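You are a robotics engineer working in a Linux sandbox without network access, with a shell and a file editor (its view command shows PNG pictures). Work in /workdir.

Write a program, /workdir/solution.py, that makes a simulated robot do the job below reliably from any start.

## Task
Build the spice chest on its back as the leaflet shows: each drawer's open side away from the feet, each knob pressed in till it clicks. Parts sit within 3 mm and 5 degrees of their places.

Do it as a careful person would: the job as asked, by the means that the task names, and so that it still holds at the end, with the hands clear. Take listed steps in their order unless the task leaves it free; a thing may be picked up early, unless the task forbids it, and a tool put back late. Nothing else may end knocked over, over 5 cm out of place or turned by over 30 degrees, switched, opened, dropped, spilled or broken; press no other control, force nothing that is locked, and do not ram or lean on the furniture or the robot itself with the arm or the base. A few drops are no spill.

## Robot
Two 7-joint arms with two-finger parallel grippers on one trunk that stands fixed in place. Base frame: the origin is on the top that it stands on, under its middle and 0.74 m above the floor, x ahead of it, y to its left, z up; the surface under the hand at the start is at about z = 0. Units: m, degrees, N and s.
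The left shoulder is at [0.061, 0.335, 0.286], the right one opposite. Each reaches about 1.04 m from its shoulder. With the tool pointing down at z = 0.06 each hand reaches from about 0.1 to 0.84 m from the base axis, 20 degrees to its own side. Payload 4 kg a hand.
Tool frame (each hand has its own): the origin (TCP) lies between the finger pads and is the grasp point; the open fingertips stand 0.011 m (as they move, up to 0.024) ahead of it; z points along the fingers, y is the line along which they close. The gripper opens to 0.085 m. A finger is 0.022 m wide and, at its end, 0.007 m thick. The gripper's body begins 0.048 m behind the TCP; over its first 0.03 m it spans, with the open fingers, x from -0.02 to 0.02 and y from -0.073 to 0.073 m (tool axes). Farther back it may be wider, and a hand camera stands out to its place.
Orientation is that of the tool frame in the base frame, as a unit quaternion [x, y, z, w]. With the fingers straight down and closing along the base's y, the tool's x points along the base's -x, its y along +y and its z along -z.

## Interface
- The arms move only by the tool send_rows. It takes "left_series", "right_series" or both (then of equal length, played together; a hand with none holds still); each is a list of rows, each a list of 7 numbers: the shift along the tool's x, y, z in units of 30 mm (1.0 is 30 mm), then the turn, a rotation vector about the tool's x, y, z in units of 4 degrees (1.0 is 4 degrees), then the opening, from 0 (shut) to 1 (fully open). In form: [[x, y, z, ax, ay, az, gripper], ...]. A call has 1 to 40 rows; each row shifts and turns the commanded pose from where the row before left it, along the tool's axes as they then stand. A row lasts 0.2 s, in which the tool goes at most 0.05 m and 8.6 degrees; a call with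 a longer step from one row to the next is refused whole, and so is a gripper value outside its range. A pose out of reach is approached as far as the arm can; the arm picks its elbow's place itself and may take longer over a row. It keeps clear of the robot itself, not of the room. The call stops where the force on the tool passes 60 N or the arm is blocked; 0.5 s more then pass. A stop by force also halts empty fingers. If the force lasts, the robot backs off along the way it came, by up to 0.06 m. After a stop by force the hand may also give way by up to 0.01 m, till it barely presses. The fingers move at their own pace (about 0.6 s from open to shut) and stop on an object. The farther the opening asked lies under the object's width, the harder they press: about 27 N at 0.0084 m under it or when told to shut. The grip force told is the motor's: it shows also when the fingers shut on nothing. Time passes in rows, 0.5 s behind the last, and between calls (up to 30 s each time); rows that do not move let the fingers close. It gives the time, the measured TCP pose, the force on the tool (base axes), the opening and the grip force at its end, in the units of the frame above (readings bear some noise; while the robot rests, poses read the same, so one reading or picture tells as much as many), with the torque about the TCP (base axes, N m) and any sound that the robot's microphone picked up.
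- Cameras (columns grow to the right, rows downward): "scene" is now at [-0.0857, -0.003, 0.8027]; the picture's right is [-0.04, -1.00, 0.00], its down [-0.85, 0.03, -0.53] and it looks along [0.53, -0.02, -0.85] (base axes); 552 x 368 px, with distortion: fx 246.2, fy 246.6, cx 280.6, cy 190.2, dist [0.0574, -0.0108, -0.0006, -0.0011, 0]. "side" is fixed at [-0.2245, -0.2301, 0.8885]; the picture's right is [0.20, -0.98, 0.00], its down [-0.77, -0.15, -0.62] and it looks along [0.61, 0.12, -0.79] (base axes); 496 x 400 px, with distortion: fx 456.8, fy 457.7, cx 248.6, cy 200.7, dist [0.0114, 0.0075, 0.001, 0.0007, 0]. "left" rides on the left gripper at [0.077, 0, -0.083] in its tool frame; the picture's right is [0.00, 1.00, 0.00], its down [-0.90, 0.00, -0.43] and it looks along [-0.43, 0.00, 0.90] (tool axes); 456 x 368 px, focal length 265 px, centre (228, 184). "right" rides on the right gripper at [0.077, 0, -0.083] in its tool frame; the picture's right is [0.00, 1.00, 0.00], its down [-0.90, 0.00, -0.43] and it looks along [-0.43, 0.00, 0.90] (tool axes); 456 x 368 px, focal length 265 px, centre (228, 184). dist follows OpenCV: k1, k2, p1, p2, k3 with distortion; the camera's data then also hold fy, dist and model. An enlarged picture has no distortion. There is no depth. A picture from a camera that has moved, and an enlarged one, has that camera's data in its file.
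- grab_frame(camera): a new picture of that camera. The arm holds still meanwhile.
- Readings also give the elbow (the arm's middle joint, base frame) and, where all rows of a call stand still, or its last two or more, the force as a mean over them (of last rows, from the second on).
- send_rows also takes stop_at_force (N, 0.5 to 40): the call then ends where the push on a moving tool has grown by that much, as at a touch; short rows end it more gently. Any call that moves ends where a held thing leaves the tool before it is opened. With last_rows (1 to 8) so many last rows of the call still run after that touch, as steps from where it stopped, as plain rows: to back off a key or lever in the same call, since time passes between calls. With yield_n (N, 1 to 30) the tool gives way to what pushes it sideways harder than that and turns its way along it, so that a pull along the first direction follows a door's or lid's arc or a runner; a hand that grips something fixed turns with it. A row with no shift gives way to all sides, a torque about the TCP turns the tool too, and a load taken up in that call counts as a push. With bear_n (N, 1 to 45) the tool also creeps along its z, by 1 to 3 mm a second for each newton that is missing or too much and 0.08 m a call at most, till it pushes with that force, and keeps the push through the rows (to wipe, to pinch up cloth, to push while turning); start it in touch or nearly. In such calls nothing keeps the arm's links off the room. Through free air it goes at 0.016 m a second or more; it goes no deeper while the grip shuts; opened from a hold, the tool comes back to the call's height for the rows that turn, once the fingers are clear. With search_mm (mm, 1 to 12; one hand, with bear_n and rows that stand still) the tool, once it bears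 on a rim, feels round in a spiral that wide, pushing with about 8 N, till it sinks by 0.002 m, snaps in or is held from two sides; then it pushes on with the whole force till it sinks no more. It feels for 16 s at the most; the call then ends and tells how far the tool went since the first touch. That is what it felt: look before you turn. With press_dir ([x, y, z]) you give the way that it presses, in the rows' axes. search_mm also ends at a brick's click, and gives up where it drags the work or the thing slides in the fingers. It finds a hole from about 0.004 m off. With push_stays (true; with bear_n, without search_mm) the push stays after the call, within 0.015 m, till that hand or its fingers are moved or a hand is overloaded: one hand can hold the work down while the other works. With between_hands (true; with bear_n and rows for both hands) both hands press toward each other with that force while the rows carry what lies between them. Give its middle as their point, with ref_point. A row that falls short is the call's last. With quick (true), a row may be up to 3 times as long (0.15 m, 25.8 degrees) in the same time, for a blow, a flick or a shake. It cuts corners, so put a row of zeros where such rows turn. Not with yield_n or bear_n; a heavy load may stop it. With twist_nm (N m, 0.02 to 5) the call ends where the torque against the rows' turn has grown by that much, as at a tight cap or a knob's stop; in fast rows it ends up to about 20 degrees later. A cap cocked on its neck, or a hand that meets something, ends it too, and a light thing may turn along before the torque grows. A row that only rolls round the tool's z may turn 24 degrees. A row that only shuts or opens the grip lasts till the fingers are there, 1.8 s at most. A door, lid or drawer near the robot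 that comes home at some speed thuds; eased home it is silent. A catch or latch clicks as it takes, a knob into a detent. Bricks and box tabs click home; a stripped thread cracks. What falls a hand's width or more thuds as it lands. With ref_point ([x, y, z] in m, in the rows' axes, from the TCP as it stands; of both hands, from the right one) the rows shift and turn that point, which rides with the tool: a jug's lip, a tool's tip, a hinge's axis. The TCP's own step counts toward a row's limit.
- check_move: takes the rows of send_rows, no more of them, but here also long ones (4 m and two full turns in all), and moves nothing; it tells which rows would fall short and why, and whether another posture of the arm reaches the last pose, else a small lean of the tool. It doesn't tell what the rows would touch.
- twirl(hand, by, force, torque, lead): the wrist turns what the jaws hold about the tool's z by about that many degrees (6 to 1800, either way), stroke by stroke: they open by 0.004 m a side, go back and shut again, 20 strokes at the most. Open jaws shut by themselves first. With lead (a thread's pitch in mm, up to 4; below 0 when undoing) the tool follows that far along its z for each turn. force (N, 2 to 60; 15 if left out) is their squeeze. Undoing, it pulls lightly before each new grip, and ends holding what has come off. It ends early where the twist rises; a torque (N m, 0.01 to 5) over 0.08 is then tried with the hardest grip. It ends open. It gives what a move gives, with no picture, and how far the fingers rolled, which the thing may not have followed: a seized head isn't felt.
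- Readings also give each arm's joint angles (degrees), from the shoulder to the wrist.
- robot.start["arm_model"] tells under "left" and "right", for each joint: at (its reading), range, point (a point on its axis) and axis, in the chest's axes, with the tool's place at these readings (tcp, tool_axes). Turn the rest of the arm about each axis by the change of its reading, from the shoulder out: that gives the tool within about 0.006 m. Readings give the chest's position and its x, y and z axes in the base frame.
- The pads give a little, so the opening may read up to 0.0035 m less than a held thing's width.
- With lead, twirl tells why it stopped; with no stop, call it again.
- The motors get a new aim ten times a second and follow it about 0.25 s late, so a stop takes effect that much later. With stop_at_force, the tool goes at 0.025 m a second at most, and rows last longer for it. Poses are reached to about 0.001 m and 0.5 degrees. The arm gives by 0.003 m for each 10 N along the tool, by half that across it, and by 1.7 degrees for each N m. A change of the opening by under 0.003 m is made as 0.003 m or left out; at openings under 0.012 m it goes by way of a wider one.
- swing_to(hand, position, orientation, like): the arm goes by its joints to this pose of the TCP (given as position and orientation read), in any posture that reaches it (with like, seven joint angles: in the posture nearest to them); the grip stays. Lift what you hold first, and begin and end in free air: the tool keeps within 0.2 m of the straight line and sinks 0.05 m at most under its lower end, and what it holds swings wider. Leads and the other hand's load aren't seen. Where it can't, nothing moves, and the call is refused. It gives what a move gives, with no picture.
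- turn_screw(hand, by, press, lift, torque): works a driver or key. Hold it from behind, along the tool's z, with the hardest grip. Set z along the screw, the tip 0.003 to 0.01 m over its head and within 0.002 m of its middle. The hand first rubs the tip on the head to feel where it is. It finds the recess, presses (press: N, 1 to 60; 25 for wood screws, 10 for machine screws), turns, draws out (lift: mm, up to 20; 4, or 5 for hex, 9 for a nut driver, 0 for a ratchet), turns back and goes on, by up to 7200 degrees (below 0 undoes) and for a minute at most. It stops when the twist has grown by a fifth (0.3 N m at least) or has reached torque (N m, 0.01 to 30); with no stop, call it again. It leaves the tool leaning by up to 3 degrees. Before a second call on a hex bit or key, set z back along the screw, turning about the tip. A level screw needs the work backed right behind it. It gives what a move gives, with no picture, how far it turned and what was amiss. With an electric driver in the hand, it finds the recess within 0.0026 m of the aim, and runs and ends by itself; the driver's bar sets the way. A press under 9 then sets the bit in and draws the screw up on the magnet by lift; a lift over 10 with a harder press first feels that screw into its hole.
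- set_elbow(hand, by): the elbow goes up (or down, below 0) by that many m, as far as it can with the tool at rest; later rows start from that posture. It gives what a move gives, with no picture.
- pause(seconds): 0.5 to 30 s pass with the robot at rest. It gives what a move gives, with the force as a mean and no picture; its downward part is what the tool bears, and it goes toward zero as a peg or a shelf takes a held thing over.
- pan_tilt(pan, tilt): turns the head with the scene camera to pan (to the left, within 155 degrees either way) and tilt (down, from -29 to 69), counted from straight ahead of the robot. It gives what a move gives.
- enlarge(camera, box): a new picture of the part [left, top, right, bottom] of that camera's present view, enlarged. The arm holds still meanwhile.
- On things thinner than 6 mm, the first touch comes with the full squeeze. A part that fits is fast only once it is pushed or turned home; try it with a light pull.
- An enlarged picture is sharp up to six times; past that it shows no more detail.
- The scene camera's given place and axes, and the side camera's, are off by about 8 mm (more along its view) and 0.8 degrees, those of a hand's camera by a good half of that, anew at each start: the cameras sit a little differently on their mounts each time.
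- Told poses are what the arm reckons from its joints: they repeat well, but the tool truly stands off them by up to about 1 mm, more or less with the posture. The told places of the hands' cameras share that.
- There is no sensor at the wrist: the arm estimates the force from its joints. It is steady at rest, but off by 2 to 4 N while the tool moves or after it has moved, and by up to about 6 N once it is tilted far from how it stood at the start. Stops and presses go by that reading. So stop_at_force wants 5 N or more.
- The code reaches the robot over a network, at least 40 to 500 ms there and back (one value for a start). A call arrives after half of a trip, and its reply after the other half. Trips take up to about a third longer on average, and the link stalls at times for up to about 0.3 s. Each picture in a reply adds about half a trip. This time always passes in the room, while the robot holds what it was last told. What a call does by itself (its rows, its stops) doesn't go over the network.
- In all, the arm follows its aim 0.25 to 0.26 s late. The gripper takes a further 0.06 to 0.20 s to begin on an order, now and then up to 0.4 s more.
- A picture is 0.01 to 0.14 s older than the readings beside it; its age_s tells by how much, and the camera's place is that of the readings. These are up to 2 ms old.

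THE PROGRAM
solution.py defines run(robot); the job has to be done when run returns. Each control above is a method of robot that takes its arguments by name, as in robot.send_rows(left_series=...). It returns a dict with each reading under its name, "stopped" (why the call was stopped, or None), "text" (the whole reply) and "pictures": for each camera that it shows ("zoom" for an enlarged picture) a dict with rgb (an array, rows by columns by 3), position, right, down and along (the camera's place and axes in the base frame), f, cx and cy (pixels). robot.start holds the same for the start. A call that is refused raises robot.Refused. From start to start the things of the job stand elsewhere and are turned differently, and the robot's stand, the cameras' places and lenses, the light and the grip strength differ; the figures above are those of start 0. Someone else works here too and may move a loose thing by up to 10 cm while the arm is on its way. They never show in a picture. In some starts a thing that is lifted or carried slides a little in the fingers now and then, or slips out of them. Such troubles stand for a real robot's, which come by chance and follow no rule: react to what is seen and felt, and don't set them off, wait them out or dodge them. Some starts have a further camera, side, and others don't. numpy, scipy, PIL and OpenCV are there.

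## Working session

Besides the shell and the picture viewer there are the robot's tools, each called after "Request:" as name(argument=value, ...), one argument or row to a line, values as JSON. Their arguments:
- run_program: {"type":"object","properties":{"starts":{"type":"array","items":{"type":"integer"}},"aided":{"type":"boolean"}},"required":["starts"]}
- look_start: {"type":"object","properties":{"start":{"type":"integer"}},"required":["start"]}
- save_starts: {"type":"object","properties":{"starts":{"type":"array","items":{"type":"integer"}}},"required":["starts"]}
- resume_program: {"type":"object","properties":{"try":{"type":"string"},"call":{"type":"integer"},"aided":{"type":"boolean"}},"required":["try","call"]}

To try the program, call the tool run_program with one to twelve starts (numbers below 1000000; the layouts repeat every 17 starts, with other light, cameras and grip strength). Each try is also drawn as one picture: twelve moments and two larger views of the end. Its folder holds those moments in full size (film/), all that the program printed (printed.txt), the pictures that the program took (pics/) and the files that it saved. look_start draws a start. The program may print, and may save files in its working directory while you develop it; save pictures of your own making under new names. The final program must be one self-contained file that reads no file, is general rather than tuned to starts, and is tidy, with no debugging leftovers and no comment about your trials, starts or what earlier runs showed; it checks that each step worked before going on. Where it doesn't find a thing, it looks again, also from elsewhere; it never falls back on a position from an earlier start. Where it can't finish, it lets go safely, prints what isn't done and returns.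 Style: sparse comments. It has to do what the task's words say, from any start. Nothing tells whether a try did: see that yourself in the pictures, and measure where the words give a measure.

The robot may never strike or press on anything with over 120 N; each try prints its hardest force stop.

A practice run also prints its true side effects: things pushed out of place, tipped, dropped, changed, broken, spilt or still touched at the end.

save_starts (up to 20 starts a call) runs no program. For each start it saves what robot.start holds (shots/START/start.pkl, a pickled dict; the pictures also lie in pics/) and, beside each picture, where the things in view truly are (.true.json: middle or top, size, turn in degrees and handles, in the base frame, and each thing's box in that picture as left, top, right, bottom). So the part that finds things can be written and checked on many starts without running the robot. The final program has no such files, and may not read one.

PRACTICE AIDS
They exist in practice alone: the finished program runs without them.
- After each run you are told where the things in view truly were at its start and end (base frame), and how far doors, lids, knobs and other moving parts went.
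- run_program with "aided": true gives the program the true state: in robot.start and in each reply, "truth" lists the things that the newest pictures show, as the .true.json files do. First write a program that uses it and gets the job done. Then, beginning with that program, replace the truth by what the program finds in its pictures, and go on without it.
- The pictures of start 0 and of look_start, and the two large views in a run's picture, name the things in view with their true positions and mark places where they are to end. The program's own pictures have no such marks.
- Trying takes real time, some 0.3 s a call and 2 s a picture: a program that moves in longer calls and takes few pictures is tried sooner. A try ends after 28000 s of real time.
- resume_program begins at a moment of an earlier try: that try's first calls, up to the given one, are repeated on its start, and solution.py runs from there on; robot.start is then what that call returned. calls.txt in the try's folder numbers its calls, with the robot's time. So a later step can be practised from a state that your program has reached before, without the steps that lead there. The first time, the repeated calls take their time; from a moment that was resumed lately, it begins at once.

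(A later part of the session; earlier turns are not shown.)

```bash
cd /workdir && cat src/e_rig.py src/f_find.py
```

```text
# ---------------------------------------------------------------- moving and looking

SWIVELS = np.radians((0, 35, -35))
SIGHT = np.array([-np.sin(np.radians(17.6)), 0, np.cos(np.radians(17.6))])
ANYTHING = Box.between((-0.5, -0.9, 0), (1.2, 0.9, 0.094))


def viewpoints(target, distances, leans, yaws=range(0, 360, 30)):
    """Tool poses whose camera sees the target along yaw, the sight line leaning from plumb by lean."""
    return [shift(*target) @ facing(yaw, lean - 17.6) @ shift(*-(CAMERA[:3, 3] + SIGHT * distance))
            for distance in distances for lean in leans for yaw in yaws]


def effort(q0, q1):
    return norm((q1 - q0) * (1, 1, 1, 1, 1, 1, 0.5))


class Rig:
    """The robot among the things that it knows of."""

    def __init__(self, robot):
        self.robot = robot
        self.arms = [Arm(name, robot.start) for name in ('left', 'right')]
        self.cameras = {name: Camera(name, robot.start['pictures'][name]) for name in ('left', 'right', 'scene')}
        self.things = []
        self.unknown = [Box.between((0.1, -0.8, 0), (1.2, 0.9, 0.28))]
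        self.busy = self.arms[0]

    def call(self, control, **arguments):
        reply = getattr(self.robot, control)(**arguments)
        for arm in self.arms:
            arm.read(reply)
        return reply

    def other(self, arm):
        return self.arms[arm is self.arms[0]]

    def boxes(self, *left_out):
        left_out += tuple(arm.held for arm in self.arms)
        return [box for thing in self.things if thing not in left_out for box in thing.boxes()]

    def follow(self, arm, poses, rest=0, **options):
        """Sends the tool through the poses, and returns the reply."""
        poses = list(poses)
        poses += (poses[-1:] or [arm.aim]) * rest
        for first in range(0, len(poses), 40):
            rows = []
            for T in poses[first:first + 40]:
                step = untwist(inv(arm.aim) @ T)
                rows.append(np.r_[step[:3] / 0.03, np.degrees(step[3:]) / 4, arm.grip / FULL_OPENING].tolist())
                arm.aim = T
            reply = self.call('send_rows', **{arm.name + '_series': rows}, **options)
            distance, angle = gap(arm.aim, arm.T)
            astray = reply['stopped'] or distance > 0.0015 or angle > 0.8
            arm.aim = arm.T if astray else blend(arm.aim, arm.T, 0.35)
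            if reply['stopped']:
                break
        return reply

    def move(self, arm, T, exact=False):
        """A straight move through free air."""
        for _ in range(3):
            reply = self.follow(arm, line(arm.aim, T, 0.02), rest=1)
            distance, angle = gap(arm.T, T)
            if reply['stopped']:
                raise Trouble(f'the {arm.name} arm was stopped: {reply["stopped"]}')
            if distance < (0.0006 if exact else 0.003) and angle < (0.4 if exact else 1.5):
                return
        if distance > 0.003 or angle > 1.5:
            raise Trouble(f'the {arm.name} arm fell short')

    def feel(self, arm, T, force=8.0, step=0.004):
        """A slow straight move that ends at a touch; returns the reply."""
        return self.follow(arm, line(arm.aim, T, step), stop_at_force=force)

    def open(self, arm, opening):
        arm.grip = float(np.clip(opening, 0, FULL_OPENING))
        return self.follow(arm, [], rest=2)

    def room(self, arm, Q, opening, left_out=(), load=None, parked=True):
        other = self.other(arm)
        boxes = self.boxes(*left_out) + self.unknown
        return arm.room(Q, opening, boxes, other.spheres(other.parking if parked else other.q), load)

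    def postures(self, arm, options, opening, left_out=(), load=None):
        """For each option, a list of poses: joint angles that pass through them with room, or None."""
        options = np.array(options)
        found = [None] * len(options)
        for swivel in SWIVELS:
            wanted = np.array([i for i, Q in enumerate(found) if Q is None])
            if len(wanted):
                Q, usable = arm.solve(options[wanted].reshape(-1, 4, 4), swivel)
                Q = Q.reshape(len(wanted), -1, 7)
                usable = usable.reshape(len(wanted), -1).all(1) & (abs(np.diff(Q, axis=1)) < 0.9).all((1, 2))
                if usable.any():
                    room = self.room(arm, Q[usable].reshape(-1, 7), opening, left_out, load)
                    usable[usable] = room.reshape(usable.sum(), -1).min(1) > 0
                for i, path in zip(wanted[usable], Q[usable]):
                    found[i] = path
        return found

    def route(self, arm, q, opening, parked):
        """The lowest way to the posture q: straight up, across by the joints, straight down."""
        goal = arm.forward(q[None])[0][0]
        room = lambda Q: self.room(arm, Q, opening, load=arm.load(), parked=parked)
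        least = np.minimum(room(np.array([arm.q, q])), 0) - 0.001
        lower, upper = sorted((arm.T[2, 3], goal[2, 3]))
        heights = np.r_[lower, np.arange(lower + 0.03, upper, 0.04), np.arange(upper, max(upper, 0.45) + 0.06, 0.025)]
        for tuck in (0, 0.25, 0.5):
            for height in heights:
                ends = [[T] + line(T, raised(T, max(height - T[2, 3], 0))) for T in (arm.T, goal)]
                (up, up_ok), (down, down_ok) = (arm.solve(poses, seed=seed) for poses, seed in zip(ends, (arm.q, q)))
                share = np.linspace(0, 1, int(abs(down[-1] - up[-1]).max() / 0.03) + 2)[:, None]
                across = up[-1] * (1 - share) + down[-1] * share
                across += np.sin(np.pi * share) * tuck * np.array([0, -1, 0, 0.3, 0, 0.7, 0])
                if not (up_ok.all() and down_ok.all()) or arm.lowest(across) < ANYTHING.half[2] * 2 + 0.005:
                    continue
                if room(up).min() > least[0] and room(down).min() > least[1] and (
                        room(across) > np.where(share[:, 0] < 0.5, *least) * (height == lower)).all():
                    return ends[0][1:] + list(arm.forward(across)[0]), down[-1], ends[1][::-1]
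        raise Trouble(f'no free way for the {arm.name} arm')

    def sweep(self, arm, poses):
        rows, last = [], arm.aim
        for T, following in zip(poses, poses[1:] + [None]):
            if following is None or max(np.divide(gap(last, following), (0.03, 7))) > 1:
                rows += line(last, T, 0.04, 8)
                last = T
        reply = self.follow(arm, rows, rest=1)
        if reply['stopped']:
            raise Trouble(f'the {arm.name} arm was stopped: {reply["stopped"]}')

    def travel(self, arm, q, opening=None, alone=False):
        """Goes round all known things to the posture q; the other arm makes way first."""
        if not alone:
            self.park(self.other(arm))
            self.busy = arm
        if opening is not None:
            arm.grip = opening
        for _ in range(3):
            across, above, down = self.route(arm, q, arm.opening if opening is None else opening, False)
            self.sweep(arm, across)
            if abs(arm.q - above).max() > np.radians(18) and gap(arm.T, down[0])[0] < 0.01:
                self.straighten(arm, above, down[0])
            if gap(arm.T, down[0])[0] < 0.01:
                if len(down) > 2 or gap(arm.T, down[-1])[0] > 0.003:
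                    self.sweep(arm, down)
                if gap(arm.T, down[-1])[0] < 0.004:
                    return
        raise Trouble(f'the {arm.name} arm fell short')

    def straighten(self, arm, q, T):
        """Brings the elbow and the wrist back to the planned posture."""
        room = self.room(arm, np.linspace(arm.q, q, 9), arm.opening, load=arm.load(), parked=False)
        if room.min() > min(room[0], room[-1], 0) - 0.004:
            try:
                self.call('swing_to', hand=arm.name, position=T[:3, 3].tolist(), like=np.degrees(q).tolist(),
                          orientation=Rotation.from_matrix(T[:3, :3]).as_quat().tolist())
                arm.aim = arm.T
            except self.robot.Refused:
                pass

    def park(self, arm):
        if gap(arm.T, arm.forward(arm.parking[None])[0][0])[0] > 0.02:
            self.travel(arm, arm.parking, alone=True)

    def look(self, name, around=None, zoom=5.0):
        """A picture from a camera, enlarged round the given points if there are any."""
        arm = next((arm for arm in self.arms if arm.name == name), None)
        spheres = np.vstack([MAST[:12] * (1, 1, 1, 0.48)] + [each.spheres(each.q, each is not arm) for each in self.arms])
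        camera = self.cameras[name]
        if around is None and arm:
            picture = self.robot.grab_frame(camera=name)['pictures'][name]
        else:
            camera.told = arm.T @ CAMERA if arm else camera.told
            picture = self.robot.enlarge(camera=name, box=camera.frame(around, zoom))['pictures']['zoom']
        return View(picture, camera, spheres, arm and arm.opening)

    def visit(self, poses, arms=None, opening=FULL_OPENING, penalties=None):
        """Brings a hand to the handiest of the poses; returns its arm, or None if all are out of reach."""
        choices = []
        for arm in (arms or self.arms) if len(poses) else ():
            for i, Q in enumerate(self.postures(arm, [[T] for T in poses], opening, load=arm.load())):
                if Q is not None:
                    cost = effort(arm.q, Q[0]) + 2 * abs(Q[0, 2]) + (arm is not self.busy)
                    choices.append((cost + (0 if penalties is None else penalties[i]), arm, Q[0]))
        for _, arm, q in sorted(choices, key=lambda choice: choice[0])[:1]:
            self.travel(arm, q, opening if arm.held is None else None)
            return arm


# ---------------------------------------------------------------- telling the parts

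def lock_on(T, view, span):
    """The carcass in one picture of a camera whose place is known only roughly."""
    best = (T, 0.0)
    for rise in (0, 0.006, -0.006, 0.012, -0.012, 0.018, -0.018):
        guess = shift(*unit(view.T[:3, 3] - T[:3, 3]) * rise) @ T
        best = max(best, fit(CARCASS, slide(CARCASS, guess, [view], span=span), [view], reach=0.004, doubt=UNCALIBRATED),
                   key=lambda found: found[1])
        if best[1] > 0.9:
            break
    return best


def find_carcass(view, plan):
    matches = plan.matches(plan.votes([view], 'red', (0.01, 0.08)), 0.095, 0.095, 0.5, ring=0.016)
    fits = [lock_on(T @ spin('z', yaw), view, 0.012) for _, T in matches[:2] for yaw in (0, 90, 180, 270)]
    return max(fits, key=lambda found: found[1], default=(None, 0.0))


def calibrate(T, views, doubt=ON_TABLE):
    """Finds how a camera sits on its mount from its pictures of the carcass, and the carcass's pose."""
    locks = [(view, *lock_on(T, view, 0.024)) for view in views]
    pairs = [(view, observe(CARCASS, own, view, (), 0.001)) for view, own, share in locks if share > 0.8]
    if len(pairs) < min(3, len(views)):
        return T, 0.0
    T = adjust(T, T, pairs, doubt, [views[0].camera], rounds=15)[0]
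    return fit(CARCASS, levelled(T), [view for view, _ in pairs], (), 0.002, doubt, [views[0].camera])


def find_easel(view):
    """Searches for the pose at which the leaflet's ten drawings stand out from the paper beside them."""
    drawings = list(itertools.product((0.128, 0.218), (-0.15, -0.05, 0.05, 0.15))) + [(0.046, -0.1), (0.046, 0.1)]
    probes = apply(LEAN, [(x, y + aside, 0) for aside in (0, -0.05, 0.05) for x, y in drawings])
    red, yellow, _ = view.chroma()
    warmth = cv2.GaussianBlur(red + yellow, (0, 0), 0.008 * view.f)
    spots = np.stack(np.meshgrid(np.arange(0.1, 0.9, 0.012), np.arange(-0.6, 0.7, 0.012), 0), -1).reshape(-1, 3)
    best = (0.0, None)
    for yaw in range(-120, 121, 3):
        pixels = view.project(spots[:, None] + apply(spin('z', yaw), probes))
        on, left, right = view.sample(warmth, pixels).reshape(len(spots), 3, -1).swapaxes(0, 1)
        scores = np.clip((on - np.maximum(left, right)) / 0.2, -1, 1).mean(1)
        if scores.max() > best[0]:
            best = (scores.max(), flat(*spots[scores.argmax(), :2], yaw))
    if best[0] < 0.4:
        return None, best[0]
    return fit(EASEL, best[1], [view], reach=0.008, doubt=(0.006, 0.006, 0.003, 0.005, 0.005, 0.02))[0], best[0]


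def settle(shape, T, views, boxes, span=0.008):
    return fit(shape, slide(shape, T, views, boxes, span), views, boxes, reach=0.003, slack=0.0008)


def apart(things, least):
    """The things, best first, without those that lie on a better one."""
    kept = []
    for thing in things:
        if all(other.shape.bounds.moved(other.T).distance(thing.middle) > least for other in kept):
            kept.append(thing)
    return kept


def find_holes(view, boxes, plan):
    """Dark spots in cream faces at the height of a standing drawer: rows of x, y and how dark."""
    pixels = view.project(np.dstack([plan.xy, np.full(plan.xy.shape[:2], DEPTH)]))
    light = cv2.GaussianBlur(view.sample(view.chroma()[2], pixels), (0, 0), 0.0015 / plan.cell)
    cream = view.sample((view.colour('cream') * view.mask(boxes)).astype(np.float32), pixels)
    n = round(0.011 / plan.cell)
    ring = cv2.circle(np.zeros((2 * n + 1, 2 * n + 1), np.uint8), (n, n), n, 1)
    dark = (cv2.erode(light, ring) - light) * (cv2.erode(cream, ring) > 0.5)
    spots = (dark > 0.2) & (dark == cv2.dilate(dark, np.ones_like(ring)))
    return np.c_[plan.xy[spots], dark[spots]]


def find_drawers(views, boxes, plan):
    """Tries each kind of drawer round each hole, the plainest views first."""
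    holes = [(view, x, y) for view in views for x, y, _ in find_holes(view, boxes, plan)]
    holes.sort(key=lambda hole: -hole[0].f * hole[0].T[2, 3] / norm(hole[0].T[:3, 3] - (*hole[1:], DEPTH)) ** 2)
    found = []
    for view, x, y in holes[:60]:
        if all(share < 0.85 or shape.bounds.moved(T).distance((x, y, 0.04)) > 0 for shape, T, share in found):
            for shape in DRAWERS:
                poses = np.array([flat(x, y, yaw) @ shift(-shape.holes[0]) for yaw in range(0, 360, 3)])
                T = sharpest(shape, poses, [view], boxes, 0.003, above=DEPTH - 0.002)
                T, share = settle(shape, T, [view], boxes, 0.005)
                if share > 0.65 and view.sees(apply(T, shape.points), boxes).mean() > 0.6:
                    found.append((shape, T, share))
    found.sort(key=lambda each: -each[2] - 0.1 * (each[0] is LONG_DRAWER))
    return apart([Thing(shape, T) for shape, T, _ in found], 0.01)


def find_green(shape, views, boxes, plan):
    votes = plan.votes(views, 'green or red' if shape is RACK else 'green', (0.019,), boxes)
    votes = cv2.morphologyEx(votes, cv2.MORPH_CLOSE, np.ones((4, 4)))
    for _, T in plan.matches(votes, *shape.half[:2], 0.3)[:1]:
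        return Thing(shape, settle(shape, T, views, boxes, 0.012)[0])


def find_boards(rack, views, boxes):
    """Two of the rack's three slots hold a shelf, and the other one holds the dividers."""
    slots = [rack @ shift(0, y, FLOOR) for y in (-0.042, 0, 0.042)]
    shelves = [settle(DOUBLE_SHELF, T, views, boxes) for T in slots]
    order = np.argsort([share for _, share in shelves])
    found = [(DOUBLE_SHELF, *shelves[i]) for i in order[1:]]
    boxes = boxes + [DOUBLE_SHELF.bounds.moved(T) for _, T, _ in found]
    pairs = [[(shape, *settle(shape, slots[order[0]] @ shift(x), views, boxes))
              for shape, x in ((WIDE_DIVIDER, -aside), (NARROW_DIVIDER, aside))] for aside in (-0.045, 0.045)]
    found += max(pairs, key=lambda pair: pair[0][2] + pair[1][2])
    return [Thing(shape, T) for shape, T, _ in found], min(share for _, _, share in found)


def face_steps(thing, side, view, boxes, places, heights):
    """The steps in brightness at upright lines on one long face, or None if the view does not show it."""
    eye = apply(inv(thing.T), view.T[:3, 3]) - (0, side * thing.shape.half[1], np.mean(heights))
    if side * unit(eye)[1] < 0.15 or abs(eye[0]) > 1.2 * abs(eye[1]) + 0.02:
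        return None
    light, steps = view.chroma()[2], []
    for place in places:
        x, z = np.meshgrid(place + np.linspace(-0.003, 0.003, 13), np.linspace(*heights, 12))
        X = apply(thing.T, np.dstack([x, np.full(x.shape, side * thing.shape.half[1]), z]))
        rows = view.sees(X.reshape(-1, 3), boxes).reshape(x.shape).all(1)
        if rows.sum() < 5:
            return None
        profile = view.sample(light, view.project(X[rows]))
        steps.append(abs(np.median(profile[:, 5:] - profile[:, :-5], axis=0)).max())
    return steps


def grooved(shelf, side, view, boxes):
    steps = face_steps(shelf, side, view, boxes, (-0.0045, 0.0045), (0.05, 0.075))
    return steps and sum(steps) / 2


def hollow(drawer, side, view, boxes):
    a = drawer.shape.half[0] - 0.0065
    steps = face_steps(drawer, side, view, boxes, (-a, a), (0.025, 0.062))
    return steps and sum(steps) / 2


def lying(x, y, yaw):
    """A knob on the top, its peg pointing along yaw."""
    return flat(x, y, yaw, 0.0104) @ spin('y', -78)


def find_knobs(views, boxes):
    found = []
    for view in views:
        count, labels, stats, centres = cv2.connectedComponentsWithStats(view.colour('brown') * view.mask(boxes))
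        for label, spot in zip(range(1, count), view.onto(centres[1:], 0.01)):
            scale = view.f / apply(inv(view.T), spot)[2]
            if 2.2e-4 < stats[label, 4] / scale ** 2 < 7.5e-4 and (AREA[:2] < spot[:2]).all() and (spot[:2] < AREA[2:]).all():
                blob = (labels == label).astype(np.uint8)
                depth = cv2.distanceTransform(blob, cv2.DIST_L2, 5)
                head = np.argwhere(depth > 0.85 * depth.max()).mean(0)[::-1]
                pixels = np.argwhere(blob)[:, ::-1]
                far = norm(pixels - head, axis=1)
                head, tip = view.onto([head], 0.0104)[0], view.onto([pixels[far > 0.85 * far.max()].mean(0)], 0.005)[0]
                T, share = fit(KNOB, lying(*head[:2], heading(tip - head)), [view], boxes, 0.003, LYING)
                if share > 0.6:
                    found.append((share + min(scale, 3000) / 1e4, Thing(KNOB, T)))
    return apart([knob for _, knob in sorted(found, key=lambda each: -each[0])], 0.003)
```

```bash
cd /workdir && cat src/g_survey.py src/h_grip.py
```

```text
# ---------------------------------------------------------------- finding the kit

QUARTERS = [Box.between((x0, y0, 0), (x1, y1, 0.09)).corners()
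            for x0, x1 in ((-0.1, 0.42), (0.36, 0.95)) for y0, y1 in ((-0.45, 0.12), (0.06, 0.66))]
LOOKOUTS = [(0, -0.12), (0, 0.12), (0.2, 0.25), (0.2, -0.22), (0.15, 0.55), (0.45, 0.45), (0.45, 0.15), (0.45, -0.12),
            (0.4, -0.42), (0.75, -0.25), (0.8, 0.05), (0.72, 0.35), (0.22, 0), (0.1, -0.52), (-0.08, 0.5)]


class Surveyor(Rig):
    def begin(self):
        """Finds the carcass and the leaflet, and learns how the cameras sit on their mounts."""
        for arm in self.arms:
            self.move(arm, raised(arm.T, max(0.36 - arm.T[2, 3], 0)))
        for arm in self.arms:
            self.park(arm)
        pan = self.robot.start['head pan, tilt'][0]
        for aside, tilt in ((0, 56), (-15, 52), (15, 60)):
            self.call('pan_tilt', pan=pan + aside, tilt=tilt)
            self.call('pause', seconds=0.5)
            whole = self.look('scene')
            whole.camera.learn_tint([whole])
            easel, _ = find_easel(whole)
            chest, share = find_carcass(whole, Plan(cell=0.004))
            if easel is not None and share > 0.6:
                break
        else:
            raise Trouble('the carcass or the leaflet is not to be seen')
        self.easel, self.chest = Thing(EASEL, easel), Thing(CARCASS, levelled(chest))
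        self.things, self.unknown = [self.easel, self.chest], [ANYTHING]
        close = self.look('scene', CARCASS.bounds.moved(chest).corners(0.02))
        views = [self.look('scene', corners) for corners in QUARTERS]
        for arm in self.arms[::-1]:
            views += self.circle(arm)
            for x, y in ((0.65, 0.13), (0.25, 0.15), (0.25, 0.45)) if arm.side > 0 else ((0.65, -0.12), (0.25, -0.2)):
                views += self.overlook((x, y, 0), 0.45, [arm])
        calibrate(self.chest.T, [close], FIXED)
        self.easel.T = fit(EASEL, levelled(easel), views, reach=0.012, doubt=(0.01, 0.01, 0.001, 0.005, 0.005, 0.03))[0]
        return views

    def circle(self, arm):
        """Calibrates the hand's camera on the carcass, with the hand turned, leant and set off in several ways."""
        target = apply(self.chest.T, (0, 0, RIM))
        ways = [(-10, 0), (20, 0.08), (-10, 0), (20, -0.08)]
        options = []
        for lean, aside in ways:
            poses = [[T @ shift(y=aside)] for T in viewpoints(target, [0.25], [lean], range(0, 360, 15))]
            options.append([Q[0] for Q in self.postures(arm, poses, FULL_OPENING) if Q is not None])
        views = []
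        for spread in (2.4, 1.6):
            for own, roll in zip(options, np.linspace(-spread, spread, 4) * (1 if arm.q[6] < 0 else -1)):
                misfit = lambda q: abs(q[6] - roll) + abs(q[2]) + 0.7 * all(q is not other for other in own)
                self.travel(arm, min(sum(options, []), key=misfit))
                views.append(self.look(arm.name, CARCASS.bounds.moved(self.chest.T).corners(0.025)))
            T, share = calibrate(self.chest.T, views)
            if share > 0.8:
                self.chest.T = levelled(T)
                views[0].camera.learn_tint(views, self.boxes())
                return views
        raise Trouble(f'the {arm.name} camera does not make out the carcass')

    def overlook(self, target, distance, arms=None):
        poses = viewpoints(target, [distance], [0, 15, 30, 45])
        arm = self.visit(poses, arms, penalties=np.repeat([0, 1, 2, 4], len(poses) // 4))
        return [self.look(arm.name)] if arm else []

    def face(self, thing, side, around, height, steep):
        """A close picture of one long face of a thing, or None if no hand's camera can see it."""
        shape, yaw = thing.shape, heading(thing.T[:3, 0])
        probes = apply(thing.T, [(x * min(shape.half[0], 0.03), side * shape.half[1], height) for x in (-1, 1)])
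        boxes, poses, penalties = self.boxes(thing), [], []
        for lean, turn in itertools.product((steep, steep - 10, steep + 15, -steep + 8), range(-45, 46, 15)):
            T = viewpoints(probes.mean(0), [0.23], [lean], [yaw - 90 * side * np.sign(lean) + turn])[0]
            if not any(box.hides(apply(T, CAMERA[:3, 3]), probes).any() for box in boxes):
                poses.append(T)
                penalties.append(abs(turn) / 20 + (lean != steep))
        arm = self.visit(poses, penalties=penalties)
        return arm and self.look(arm.name, around.corners(0.012))

    def loose(self, *shapes):
        return [thing for thing in self.things if thing.shape in shapes and thing.seat is None]

    def notice(self, views):
        """Takes note of the drawers and knobs in the views that are not yet known."""
        if sum(thing.shape in DRAWERS for thing in self.things) < 5:
            self.things += find_drawers(views, self.boxes(), Plan(cell=0.002))
        self.things += find_knobs(views, self.boxes())

    def hunt(self, what, found, near=None):
        """Looks from one place after another till the test is met."""
        spots = LOOKOUTS if near is None else [near[:2]] + sorted(LOOKOUTS, key=lambda spot: norm(spot - near[:2]))
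        unknown, self.unknown = self.unknown, [ANYTHING]
        try:
            for spot in spots:
                if not found():
                    self.notice(self.overlook((*spot, 0), 0.36))
        finally:
            self.unknown = unknown
        if not found():
            raise Trouble(f'{what} is not to be found')

    def find_rack(self, views):
        """Finds the rack and tells the boards in it."""
        rack = find_green(RACK, views, self.boxes(), Plan())
        for spot in [None] * 3 + LOOKOUTS:
            views = self.overlook(rack.middle if rack else (*(spot or LOOKOUTS[-3]), 0), 0.33)
            rack = find_green(RACK, views, self.boxes(), Plan()) if views else None
            if rack:
                boards, share = find_boards(rack.T, views, self.boxes() + rack.boxes())
                if share > 0.5:
                    self.things += [rack] + boards
                    return self.tell_shelves(rack)
        raise Trouble('the rack with its boards is not to be found')

    def tell_shelves(self, rack):
        """The shelf with a plain face has a single groove; its frame is turned to face the groove."""
        shelves = self.loose(SINGLE_SHELF, DOUBLE_SHELF)
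        for shelf, side in itertools.product(sorted(shelves, key=lambda each: norm(each.middle - rack.middle)), (1, -1)):
            view = self.face(shelf, side, shelf.shape.bounds.moved(shelf.T), 0.06, 24)
            if view:
                T, share = settle(shelf.shape, levelled(shelf.T, FLOOR), [view], self.boxes(shelf), 0.006)
                depth = grooved(Thing(shelf.shape, T), side, view, self.boxes(shelf))
                self.log('groove', side, share, depth)
                if share > 0.6 and depth is not None and depth < 0.08:
                    shelf.shape, shelf.T = SINGLE_SHELF, T @ spin('z', 180 * (side > 0))
                    return
        raise Trouble('the shelves cannot be told apart')

    def tell_drawer(self, drawer):
        """Checks the drawer's kind and turns its frame to face the open side; False if it is not there."""
        base = self.busy.base - drawer.middle
        first = 1 if drawer.T[:3, 1] @ base > 0 else -1
        for side in (first, -first):
            view = self.face(drawer, side, drawer.shape.bounds.moved(drawer.T), 0.04, 32)
            if view:
                boxes = self.boxes(drawer)
                kinds = [LONG_DRAWER] if drawer.shape is LONG_DRAWER else [DEEP_DRAWER, SHALLOW_DRAWER]
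                fits = [(*settle(shape, levelled(drawer.T), [view], boxes), shape) for shape in kinds]
                T, share, shape = max(fits, key=lambda each: each[1])
                if share < 0.7:
                    return False
                drawer.shape, drawer.T = shape, T
                depth = hollow(drawer, side, view, boxes)
                self.log('hollow', shape.name, side, share, depth)
                if depth is not None and not 0.06 < depth < 0.15:
                    drawer.T, drawer.known = T @ spin('z', 180 * ((side > 0) != (depth > 0.1))), True
                    return True
        raise Trouble(f'the open side of a {drawer.shape.name} is not to be seen')

    def take_stock(self):
        views = self.begin()
        self.things += find_drawers(views, self.boxes(), Plan(cell=0.002))
        block = find_green(BLOCK, views, self.boxes(), Plan())
        self.things += [block] if block else []
        self.find_rack(views)
        self.things += find_knobs(views, self.boxes())
        self.hunt('a drawer', lambda: len(self.loose(*DRAWERS)) >= 5)
        self.unknown = []
        corners = [thing.middle for thing in self.things] + [arm.base for arm in self.arms]
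        self.ground = cv2.convexHull(np.array(corners)[:, :2].astype(np.float32))


# ---------------------------------------------------------------- choosing how to take a part

Grip = collections.namedtuple('Grip', 'cost T hold width opening rough', defaults=(False,))
HOVER = 0.06
RELEASE = 0.007


def upright_grips(shape):
    """Grips on the top of a standing part; each with the tool's pose in the part's frame."""
    depth = 0.02 if shape in BOARDS else 0.015
    for yaw, pitch, roll, offset in itertools.product((0, 90, 180, 270), (0, 15, -15, 30, -30, 45, -45), (0, 10, -10),
                                                      (0, 0.03, -0.03, 0.05, -0.05)):
        span, width = shape.half[1::-1] * (1, 2) if yaw % 180 else shape.half[:2] * (1, 2)
        if width < 0.08 and (not offset or span > 0.08) and not (roll and (shape in BOARDS or yaw % 180)):
            sine = np.sin(np.radians(pitch))
            tip = spin('z', yaw) @ shift(0.008 * sine - offset, 0, DEPTH - depth + 0.003 * abs(sine))
            T, unrolled = (tip @ facing(0, pitch, angle) @ shift(z=-fingertip(width)) for angle in (roll, 0))
            # A shelf taken toward its end shows that end to the hand's camera.
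            aside = abs(offset - 0.03 * bool(shape in BOARDS and span > 0.08))
            cost = abs(pitch) / 15 + abs(roll) / 2 + aside / 0.015 + 2 * bool(yaw % 180)
            yield Grip(cost, T, inv(unrolled), width, min(width + (0.03 if roll else 0.02), FULL_OPENING))


def knob_grips():
    """Grips on a lying knob. Those across its head can set it upright; the skew ones only serve to shift it."""
    across = itertools.product((48, 40, 55, 32, 15, 0, -20, -40), (0, 8, -8, 15, -15), [0])
    skewed = itertools.product((0, 15, -15, 30, -30, 45, -45), (0, 14, -14), (20, -20, 40, -40, 65, -65, 90))
    for (lean, roll, skew), flip in itertools.product(list(across) + list(skewed), (0, 180)):
        (sine, rolled, skewing), low = abs(np.sin(np.radians((lean, roll, skew)))), 0.005 * np.clip(lean / 25, -1, 1)
        ahead = (0.0084 - (0.011 - abs(low)) * sine - 0.02 * rolled) / np.cos(np.radians(lean))
        width = 0.02 + 0.012 * skewing
        if ahead > 0.0025:
            T = spin('y', 78) @ shift(0.009 * skewing ** 2) @ facing(180 + skew, -lean, roll * bool(skew))
            T = T @ shift(low, 0, min(ahead, 0.008) - fingertip(width)) @ spin('z', flip)
            cost = abs(roll) / 6 + (5 + abs(lean) / 30 + skewing if skew else abs(lean - 45) / 20 + 3 * bool(flip))
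            yield Grip(cost, spin('z', 0 if skew else roll) @ T, inv(T), width, width + 0.014, bool(skew))


def grips_of(shape):
    return list(knob_grips() if shape is KNOB else upright_grips(shape))


def alike(shape, T):
    """The poses in which the part looks the same."""
    turns = range(0, 360, 15) if shape is KNOB else (0, 180) if shape in BOARDS[1:] else (0,)
    return [T @ spin('z', turn) for turn in turns]


class Planner(Surveyor):
    def reachable(self, arm, pairs, left_out=()):
        """For each pair of a part's pose and a grip, the posture from which to take it, or None."""
        found = [None] * len(pairs)
        for opening in {grip.opening for _, grip in pairs}:
            chosen = [i for i, (_, grip) in enumerate(pairs) if grip.opening == opening]
            tools = [pairs[i][0] @ pairs[i][1].T for i in chosen]
            paths = [[T @ shift(z=-HOVER), T @ shift(z=-HOVER / 2), T, raised(T, 0.05), raised(T, 0.125)] for T in tools]
            for i, Q in zip(chosen, self.postures(arm, paths, opening, left_out)):
                found[i] = None if Q is None else Q[0]
        return found

    def picks(self, thing):
        grips, picks = grips_of(thing.shape), []
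        T = lying(*thing.T[:2, 3], heading(-thing.T[:3, 2])) if thing.shape is KNOB else thing.T
        for arm in self.arms:
            for grip, q in zip(grips, self.reachable(arm, [(T, grip) for grip in grips])):
                if q is not None:
                    picks.append((grip.cost + abs(q[2]) + 0.5 * (arm is not self.busy), arm, grip, q))
        return sorted(picks, key=lambda pick: pick[0])

    def shortfall(self, thing, tool, width):
        """How far above its place the hand has to let go of the part for want of room, or None if too far."""
        hand = hand_spheres(width + RELEASE)
        rises = np.arange(0, 0.005 if thing.shape is KNOB else 0.034, 0.002)
        X = apply(tool, hand[:, :3]) + rises[:, None, None] * (0, 0, 1)
        room = np.min([X[..., 2]] + [box.distance(X) for box in self.boxes(thing)], axis=0) - hand[:, 3] - hand[:, 4]
        return next((rise for rise, least in zip(rises, room.min(1)) if least > 0), None)

    def landings(self, arm, thing, hold, width, goals):
        """The goals to which the part so held can be brought: cost, goal, and the posture above it."""
        options = []
        for goal in goals:
            T = goal @ inv(hold)
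            rise = self.shortfall(thing, T, width)
            if rise is not None:
                above = 0.11 - (goal @ thing.shape.bounds.T)[2, 3] + thing.shape.half[2] + 0.05 * (thing.shape is KNOB)
                options.append((rise, goal, [raised(T, above), raised(T, (above + rise) / 2), raised(T, rise)]))
        paths = self.postures(arm, [path for _, _, path in options], width + RELEASE, (thing,)) if options else []
        return sorted(((rise / 0.01 + abs(Q[0, 2]) + 0.1 * abs(Q[0, 6]) + 0.3 * abs(Q[0, 4]), goal, Q[0])
                       for (rise, goal, _), Q in zip(options, paths) if Q is not None), key=lambda each: each[0])

    def direct(self, thing, picks, goals):
        """The best pick that can also be landed at one of the goals."""
        best, landings = (np.inf, None), {}
        for cost, arm, grip, q in picks:
            if cost < best[0]:
                key = arm, grip.hold.tobytes()
                if key not in landings:
                    landings[key] = self.landings(arm, thing, grip.hold, grip.width, goals)
                for extra, goal, _ in landings[key][:1]:
                    best = min(best, (cost + extra, (arm, grip, q, goal)), key=lambda each: each[0])
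        return best

    def free_spots(self, thing):
        """Places on the top, within the ground that the kit covers, with room round them; the roomiest first."""
        spots = np.stack(np.meshgrid(np.arange(0.15, 0.7, 0.03), np.arange(-0.45, 0.6, 0.03), 0.01), -1).reshape(-1, 3)
        spots = spots[[cv2.pointPolygonTest(self.ground, spot[:2].tolist(), False) > 0 for spot in spots]]
        room = np.min([box.distance(spots) for box in self.boxes(thing)] + [norm(spots - arm.base, axis=1) - 0.12
                                                                              for arm in self.arms], axis=0)
        room -= norm(thing.shape.half[:2])
        chosen = []
        for i in np.argsort(0.1 * norm(spots - self.chest.middle, axis=1) - np.minimum(room, 0.09)):
            if room[i] > 0.025 and all(norm(spots[i] - spot) > 0.08 for spot in chosen):
                chosen.append(spots[i])
        return chosen[:8]

    def stopovers(self, thing, goals):
        """Poses on the top from which the part can be brought to a goal with a good grip."""
        make = lying if thing.shape is KNOB else flat
        poses = [make(x, y, yaw) for x, y, _ in self.free_spots(thing) for yaw in range(0, 360, 45)]
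        grips = sorted(grips_of(thing.shape), key=lambda grip: grip.cost)[:3]
        usable = np.zeros(len(poses), bool)
        for arm, grip in itertools.product(self.arms, grips):
            if poses and self.landings(arm, thing, grip.hold, grip.width, goals):
                usable |= [q is not None for q in self.reachable(arm, [(T, grip) for T in poses], (thing,))]
        return [T for T, good in zip(poses, usable) if good]

    def plan(self, thing, goals):
        """How to take the part, and a stopover on the top if that is wanted to change the grip."""
        picks = self.picks(thing)
        cost, way = self.direct(thing, [pick for pick in picks if not pick[2].rough], goals)
        if way and cost < min(picks[0][0] + 6, 9):
            return way[:3], None
        other_cost, other = self.direct(thing, picks, self.stopovers(thing, goals))
        if other and (not way or other_cost < cost - 2 and not thing.relaid):
            return other[:3], other[3]
        if way:
            return way[:3], None
        raise Trouble(f'no hand can take a {thing.shape.name} to its place')
```

```bash
cd /workdir && cat src/i_build.py tail_dev.py vv.py t_plan.py; cat mock.py; ls runs; cat /tmp/summ.txt | head -40
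```

```text
# ---------------------------------------------------------------- building

class Builder(Planner):
    def held_boxes(self, arm):
        return [] if arm.held is None else [box.moved(arm.T @ arm.hold) for box in arm.held.shape.boxes]

    def gauge_chest(self, arm, view):
        """Measures the carcass as this hand's camera sees it; what is in it goes along."""
        boxes = self.boxes(self.chest) + self.held_boxes(arm)
        T = slide(CARCASS, levelled(self.chest.T), [view], boxes, 0.006, 2)
        T, share = fit(CARCASS, T, [view], boxes, 0.002, (0.01, 0.01, 0.0005, 0.001, 0.001, 0.2))
        self.log('chest', share, T)
        if share < 0.55:
            raise Trouble('the carcass is not where it was')
        self.chest.T = T
        for thing in self.things:
            if thing.seat is not None:
                thing.T = T @ thing.seat

    def gauge_hold(self, arm, view):
        """Measures how the part sits in the fingers."""
        shape = arm.held.shape
        if shape is KNOB:
            doubt = (0.0015, 0.0005, 0.0015, 0.01, 0.05, 0.001)
        else:
            doubt = (0.003, 0.003, 0.003, 0.004, 0.03, 0.015)
        T, share = fit(shape, view.tool @ arm.hold, [view], (), 0.002, doubt, slack=0.0004)
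        self.log('hold', share, untwist(inv(view.tool @ arm.hold) @ T) * (1000, 1000, 1000, 57, 57, 57))
        arm.hold = inv(view.tool) @ T

    def sight(self, arm, thing):
        """Measures the part from where the hand hovers; False if it is not there."""
        boxes = self.boxes(thing)
        view = self.look(arm.name, thing.shape.bounds.moved(thing.T).corners(0.02))
        if thing.shape is KNOB:
            knobs = [knob for knob in find_knobs([view], boxes) if norm(knob.middle - thing.middle) < 0.02]
            T, share = (knobs[0].T, 1.0) if knobs else (thing.T, 0.0)
        else:
            T, share = settle(thing.shape, levelled(thing.T, thing.T[2, 3]), [view], boxes, 0.006)
        self.log('sight', share, untwist(inv(thing.T) @ T) * (1000, 1000, 1000, 57, 57, 57))
        if share > 0.6:
            thing.T = T
        return share > 0.6

    def pick(self, arm, thing, grip, q):
        """Takes the part; False if it turned out to stand otherwise than planned for."""
        self.travel(arm, q, grip.opening)
        self.follow(arm, [], rest=1)
        planned = thing.T
        if not self.sight(arm, thing):
            self.things.remove(thing)
            return False
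        distance, angle = gap(planned, thing.T)
        if distance > 0.005 or angle > 8:
            return False
        T = thing.T @ grip.T
        self.move(arm, T @ shift(z=-0.035), exact=True)
        reply = self.feel(arm, T)
        if reply['stopped'] and gap(arm.T, T)[0] > 0.002:
            self.move(arm, T @ shift(z=-HOVER))
            raise Trouble(f'the fingers met something on the way to a {thing.shape.name}')
        self.open(arm, 0)
        self.log('grip', arm.opening, grip.width, untwist(inv(T) @ arm.T) * (1000, 1000, 1000, 57, 57, 57))
        arm.held, arm.hold = thing, grip.hold
        self.move(arm, raised(T, 0.03))
        return True

    def let_go(self, arm, T):
        """Opens the fingers a little and leaves the part at T."""
        thing, arm.held = arm.held, None
        thing.T = T
        self.open(arm, arm.opening + RELEASE + 0.002)

    def land(self, arm, goals):
        """Brings the held part above the best of the goals, and returns that."""
        landings = self.landings(arm, arm.held, arm.hold, arm.opening, goals)
        if not landings:
            raise Trouble(f'the {arm.name} hand cannot bring the {arm.held.shape.name} to its place')
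        self.travel(arm, landings[0][2])
        return landings[0][1]

    def set_down(self, arm, goal):
        self.land(arm, [goal])
        T = goal @ inv(arm.hold)
        self.move(arm, raised(T, 0.015))
        self.feel(arm, T, 6)
        arm.held.relaid = True
        self.let_go(arm, goal)
        self.move(arm, raised(arm.T, 0.05))

    def insert(self, arm, seat):
        thing = arm.held
        seat = inv(self.chest.T) @ self.land(arm, alike(thing.shape, self.chest.T @ seat))
        self.follow(arm, [], rest=1)
        view = self.look(arm.name)
        self.gauge_hold(arm, self.look(arm.name, KNOB.bounds.moved(arm.T @ arm.hold).corners(0.006)) if thing.shape is KNOB else view)
        self.gauge_chest(arm, view)
        T = self.chest.T @ seat @ inv(arm.hold)
        if thing.shape is KNOB:
            self.move(arm, raised(T, 0.013), exact=True)
            self.log('above', arm, seat)
            reply = self.feel(arm, raised(T, -0.004), 25, 0.002)
        else:
            rise = self.shortfall(thing, T, arm.opening)
            self.move(arm, raised(T, DEPTH + 0.005), exact=True)
            self.log('above', arm, seat)
            reply = self.feel(arm, raised(T, rise or -0.002), 12)
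            self.log('rise', rise)
        self.log('down', reply['text'], (arm.T[:3, 3] - T[:3, 3]) * 1000, arm.force)
        self.let_go(arm, self.chest.T @ seat)
        thing.seat = seat
        self.move(arm, raised(arm.T, 0.06))
        self.log('done', arm, seat)

    def install(self, shape, seat):
        for _ in range(12):
            if not self.loose(shape):
                self.hunt(f'a {shape.name}', lambda: self.loose(shape))
            thing = min(self.loose(shape), key=lambda each: (not each.relaid, norm(each.middle - self.chest.middle)))
            if shape in DRAWERS and not thing.known:
                if not self.tell_drawer(thing):
                    self.things.remove(thing)
                continue
            (arm, grip, q), stopover = self.plan(thing, alike(shape, self.chest.T @ seat))
            self.log('plan', shape.name, arm.name, grip.cost, stopover is not None)
            if self.pick(arm, thing, grip, q):
                if stopover is None:
                    return self.insert(arm, seat)
                self.set_down(arm, stopover)
        raise Trouble(f'a {shape.name} is not in its place')

    def build(self):
        self.take_stock()
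        for shape, seat in STEPS:
            self.install(shape, seat)
        for shape, seat in STEPS:
            for x in shape.holes:
                self.install(KNOB, seat @ shift(x, 0, DEPTH + 0.016))
        for arm in self.arms:
            self.park(arm)


import io, pickle, sys, traceback
np.set_printoptions(suppress=True, linewidth=200, precision=2)
class Spy:
    def __init__(s, robot):
        s._r = robot; s.start = robot.start; s.Refused = robot.Refused; s.n = 0; s.last = robot.start; s.truth = []
    def __getattr__(s, name):
        def f(**a):
            s.n += 1
            try: reply = getattr(s._r, name)(**a)
            except s.Refused as e:
                note('REFUSED', name, str(e)[:200]); raise
            if 'clock' in reply: s.last = reply
            if reply.get('stopped') or 'hear' in reply['text'].lower() or 'sound' in reply['text'].lower(): note('  call', s.n, name, brief(reply['text']))
            return reply
        return f
LOG = open('log.txt', 'w')
def note(*a): print(*a, file=LOG, flush=True)
def brief(text): return ' '.join(l for l in text.split('\n') if not l.startswith(('left_', 'right_', 'chest', 'head', 'clock')))[:400]
class Dev(Builder):
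    views = []
    def look(s, *a, **k):
        v = super().look(*a, **k); s.views.append((s.robot.n, v)); return v
    def log(s, what, *a):
        if what in ('above', 'done'):
            if 'truth' not in s.robot.start: return
            arm, seat = a
            tr = s.robot.grab_frame(camera=arm.name)['truth']; tr = tr['things'] if isinstance(tr, dict) else tr
            ch = [t for t in tr if 'carcass' in t['name']]
            if not ch: return
            C = flat(*ch[0]['centre'][:2], ch[0]['yaw']); P = C @ seat
            tr = [t for t in tr if 'carcass' not in t['name']]
            t = max(tr, key=lambda t: t['centre'][2] - 5 * norm(np.array(t['centre'][:2]) - P[:2, 3]))
            a = (t['name'], apply(inv(P), t['centre']) * 1000, (t['yaw'] - heading(P[:3, 0]) + 90) % 180 - 90, t.get('tilt'))
        if what == 'chest': a = (a[0], a[1][:3, 3] * 1000, heading(a[1][:3, 0]))
        if what == 'down': a = a[1:]
        note(f'[{s.robot.n} {s.robot.last["clock"]:.0f}s]', what, *[round(float(x), 4) if isinstance(x, (float, np.floating)) else x for x in a])
def run(robot):
    b = Dev(Spy(robot))
    try:
        b.build()
    except Exception:
        traceback.print_exc(file=LOG); print(traceback.format_exc()[-300:])
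    note('calibration', [(untwist(c.mount) * (1000, 1000, 1000, 57, 57, 57)).round(2) for c in b.cameras.values()])
    out = {'views': [(t, {k: (cv2.imencode('.png', np.ascontiguousarray(x))[1] if k in ('rgb', 'open') else x) for k, x in v.__dict__.items() if k not in ('image', 'camera', 'fingers')}, v.camera.name, [(b_.T, b_.half) for b_ in v.fingers]) for t, v in b.views]}
    out['cameras'] = {n: c.__dict__ for n, c in b.cameras.items()}
    out['things'] = [(t.shape.name, t.T, t.seat) for t in b.things]
    pickle.dump(out, open('views.pkl', 'wb'))
    print('clock', b.robot.last['clock'], 'calls', b.robot.n, 'pictures', len(b.views))
from core import *
import pickle,glob,sys,time
from PIL import Image
def loadv(path):
    d=pickle.load(open(path+'/views.pkl','rb')); cams={}
    for n,c in d['cameras'].items():
        cams[n]=Camera.__new__(Camera); cams[n].__dict__.update(c)
    views=[]
    for tag,vd,name,fing in d['views']:
        v=View.__new__(View); v.__dict__.update(vd); v.rgb=cv2.imdecode(vd['rgb'],-1); v.open=cv2.imdecode(vd['open'],-1)
        v.image=cv2.GaussianBlur(v.rgb.astype(np.float32),(0,0),0.7); v.camera=cams[name]; v.fingers=[Box(*b) for b in fing]; v.tag=tag
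        views.append(v)
    return d,cams,views
def overlay(v,items,boxes=(),k=2,reach=0.0005,shade=True):
    im=(v.rgb*(.6+.4*v.mask()[...,None]) if shade else v.rgb).astype(np.uint8); im=cv2.resize(im,None,fx=k,fy=k,interpolation=cv2.INTER_CUBIC)
    for shape,T in items:
        o=observe(shape,T,v,boxes,reach)
        if o is None: continue
        px=v.project(apply(T,o[0])); e=abs(((px-o[1])*o[2]).sum(1)); sl=max(0.8,0.0003*v.f/norm(v.T[:3,3]-T[:3,3]))
        for p,ok,ee in zip(px,o[3],e):
            cv2.circle(im,tuple(((p+.5)*k-.5).round().astype(int)),1,(0,255,0) if ok and ee<sl else (255,0,255) if ok else (0,0,255),-1)
    return im
def sheet(ims,cols,path='/tmp/m.png'):
    h=max(i.shape[0] for i in ims); w=max(i.shape[1] for i in ims); rows=-(-len(ims)//cols)
    out=np.zeros((rows*h,cols*w,3),np.uint8)
    for n,i in enumerate(ims): out[n//cols*h:n//cols*h+i.shape[0],n%cols*w:n%cols*w+i.shape[1]]=i
    Image.fromarray(out).save(path)
import json,os
def truth_of(start):
    out={}
    for f in glob.glob(f'/workdir/shots/{start%17}/pics/*.true.json'):
        for t in json.load(open(f))['things']: out[(t['name'],tuple(t['centre']))]=t
    return list(out.values())
from mock import *
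from vv import truth_of
import time,sys
def world(st):
    m=Mock(st); s=Planner(m); truth=truth_of(st); rng=np.random.default_rng(st)
    v=View(m.start['pictures']['scene'],s.cameras['scene'],np.zeros((0,4)))
    E,_=find_easel(v); s.things=[Thing(EASEL,levelled(E))] if E is not None else []; s.unknown=[]
    seen=set()
    for t in truth:
        T=flat(*t['centre'][:2],t['yaw']); n=t['name']
        if 'carcass' in n: s.chest=Thing(CARCASS,T); s.things.append(s.chest)
        elif 'turned' in n: s.things.append(Thing(KNOB,shift(*apply(spin('z',t['yaw']+51),(-0.009,0,0)))@lying(*t['centre'][:2],t['yaw']+51)))
        for sh in BOARDS+DRAWERS:
            if n.startswith(sh.name): s.things.append(Thing(sh,raised(T,FLOOR*(sh in BOARDS))))
        if 'single' in n: s.things.append(Thing(RACK,T))
    s.ground=cv2.convexHull(np.array([t.middle for t in s.things]+[a.base for a in s.arms])[:,:2].astype(np.float32))
    return m,s
def show(s,th,goals):
    t0=time.time()
    try:
        (arm,g,q),stop=s.plan(th,goals); s.busy=arm
        return f"{th.shape.name[:2]}:{arm.name[0]}{g.cost:.1f}{'' if stop is None else '*'}"
    except Trouble as e: return f"{th.shape.name[:2]}:FAIL{th.middle[:2].round(2)}"
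if __name__=='__main__':
  for st in map(int,sys.argv[1:]):
    m,s=world(st); out=[]; t0=time.time()
    for shape,seat in STEPS:
        th=s.loose(shape)[0]; out.append(show(s,th,alike(shape,s.chest.T@seat))); th.seat=seat; th.T=s.chest.T@seat
    for shape,seat in STEPS:
        for x in shape.holes:
            if not s.loose(KNOB): continue
            th=s.loose(KNOB)[0]; k=seat@shift(x,0,DEPTH+.016); out.append(show(s,th,alike(KNOB,s.chest.T@k))); th.seat=k; th.T=s.chest.T@k
    print(st,*out,round(time.time()-t0),'s',flush=True)
"""Kinematic stand-in: follows rows with min-norm IK; no pictures."""
from core import *
import pickle
class Mock:
    class Refused(Exception): pass
    def __init__(s, start):
        s.start=pickle.load(open(f'/workdir/shots/{start}/start.pkl','rb')); s.arms={n:Arm(n,s.start) for n in ('left','right')}
        for a in s.arms.values(): a.T=a.forward(a.q[None])[0][0]
        s.rows=0; s.swings=0
    def reply(s):
        d={'stopped':None,'text':''}
        for n,a in s.arms.items():
            d.update({n+'_position':a.T[:3,3],n+'_orientation':Rotation.from_matrix(a.T[:3,:3]).as_quat(),n+'_joint angles':np.degrees(a.q),n+'_opening':a.opening,n+'_force':[0,0,0]})
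        return d
    def send_rows(s,**k):
        for n,a in s.arms.items():
            for r in k.get(n+'_series',[]):
                assert norm(r[:3])*.03<=.05 and norm(r[3:6])*4<=8.6
                a.T=a.T@twist(np.r_[np.array(r[:3])*.03,np.radians(np.array(r[3:6])*4)]); a.q=a.solve([a.T],seed=a.q)[0][0]; a.opening=r[6]*.085; s.rows+=1
        return s.reply()
    def swing_to(s,hand,position,orientation,like):
        s.arms[hand].q=np.radians(like); s.swings+=1; return s.reply()
    def pause(s,**k): return s.reply()
    pan_tilt=pause
002_start7
003_start7
004_start7
005_start7
006_start7
007_start0
007_start2
008_start1
008_start11
008_start12
008_start14
008_start3
008_start4
008_start6
008_start8
009_start2
009_start7
010_start2
010_start7
011_start7
--- 0 [0.5355, 0.0926, 0.2787] [0.3839, -0.2545, 0.3698] [-2.3, 58.0] ['scene', 'right', 'left', 'side'] [-0.0857 -0.003   0.8027] [0.0002, -0.0001, 0.2859]
   spice chest ca [0.444, 0.035, 0.047] [0.208, 0.203, 0.094] 84.0 0
   single groove  [0.176, 0.049, 0.046] [0.173, 0.008, 0.08] 5.0 0
   double groove  [0.172, 0.091, 0.046] [0.173, 0.008, 0.08] 5.0 0
   wide divider [0.135, 0.003, 0.046] [0.048, 0.008, 0.08] 5.0 0
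   narrow divider [0.225, 0.012, 0.046] [0.04, 0.008, 0.08] 5.0 0
   long drawer bo [0.807, 0.195, 0.04] [0.165, 0.051, 0.08] -110.0 0
   deep drawer bo [0.681, -0.026, 0.04] [0.078, 0.043, 0.08] 61.0 0
   deep drawer bo [0.819, -0.051, 0.04] [0.078, 0.043, 0.08] 167.0 0
   shallow drawer [0.641, 0.07, 0.04] [0.078, 0.035, 0.08] -178.0 0
   shallow drawer [0.655, -0.161, 0.04] [0.078, 0.035, 0.08] -10.0 0
   turned walnut  [0.327, -0.124, 0.008]  -148.0 78
   turned walnut  [0.136, -0.179, 0.008]  -98.0 78
   turned walnut  [0.404, -0.197, 0.008]  -27.0 78
   turned walnut  [0.286, -0.066, 0.008]  -134.0 77
   turned walnut  [0.222, 0.157, 0.008]  -122.0 78
   turned walnut  [0.096, -0.159, 0.008]  -6.0 78
--- 1 [0.4492, 0.098, 0.2845] [0.4206, -0.1856, 0.3498] [-1.8, 56.7] ['scene', 'right', 'left', 'side'] [-0.0839 -0.0024  0.8046] [0.0001, -0.0001, 0.2858]
   spice chest ca [0.47, -0.004, 0.047] [0.208, 0.203, 0.094] 0.0 0
   single groove  [0.182, 0.079, 0.046] [0.173, 0.008, 0.08] -15.0 0
   double groove  [0.193, 0.12, 0.046] [0.173, 0.008, 0.08] -15.0 0
   wide divider [0.128, 0.05, 0.046] [0.048, 0.008, 0.08] -15.0 0
   narrow divider [0.215, 0.027, 0.046] [0.04, 0.008, 0.08] -15.0 0
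   long drawer bo [0.696, -0.022, 0.04] [0.165, 0.051, 0.08] -59.0 0
   deep drawer bo [0.851, -0.115, 0.04] [0.078, 0.043, 0.08] 149.0 0
   deep drawer bo [0.726, -0.234, 0.04] [0.078, 0.043, 0.08] -102.0 0
   shallow drawer [0.431, -0.217, 0.04] [0.078, 0.035, 0.08] -96.0 0
   shallow drawer [0.884, 0.048, 0.04] [0.078, 0.035, 0.08] -76.0 0
   turned walnut  [0.335, 0.092, 0.008]  -139.0 78
   turned walnut  [0.362, -0.19, 0.008]  -152.0 78
   turned walnut  [0.108, -0.088, 0.008]  -152.0 78
   turned walnut  [0.305, -0.065, 0.009]  157.0 85
   turned walnut  [0.32, -0.153, 0.008]  38.0 78
   turned walnut  [0.273, -0.216, 0.008]  -130.0 78
--- 2 [0.4066, 0.422, 0.2932] [0.3759, 0.0051, 0.3252] [22.6, 59.6] ['scene', 'right', 'left', 'side'] [-0.0931  0.0278  0.8008] [-0.0002, -0.0001, 0.2857]
   spice chest ca [0.207, 0.16, 0.047] [0.208, 0.203, 0.094] 7.0 0
   single groove  [0.435, 0.497, 0.046] [0.173, 0.008, 0.08] -82.0 0
   double groove  [0.477, 0.502, 0.046] [0.173, 0.008, 0.08] -82.0 0
   wide divider [0.387, 0.536, 0.046] [0.048, 0.008, 0.08] -82.0 0
   narrow divider [0.399, 0.447, 0.046] [0.04, 0.008, 0.08] -82.0 0
```

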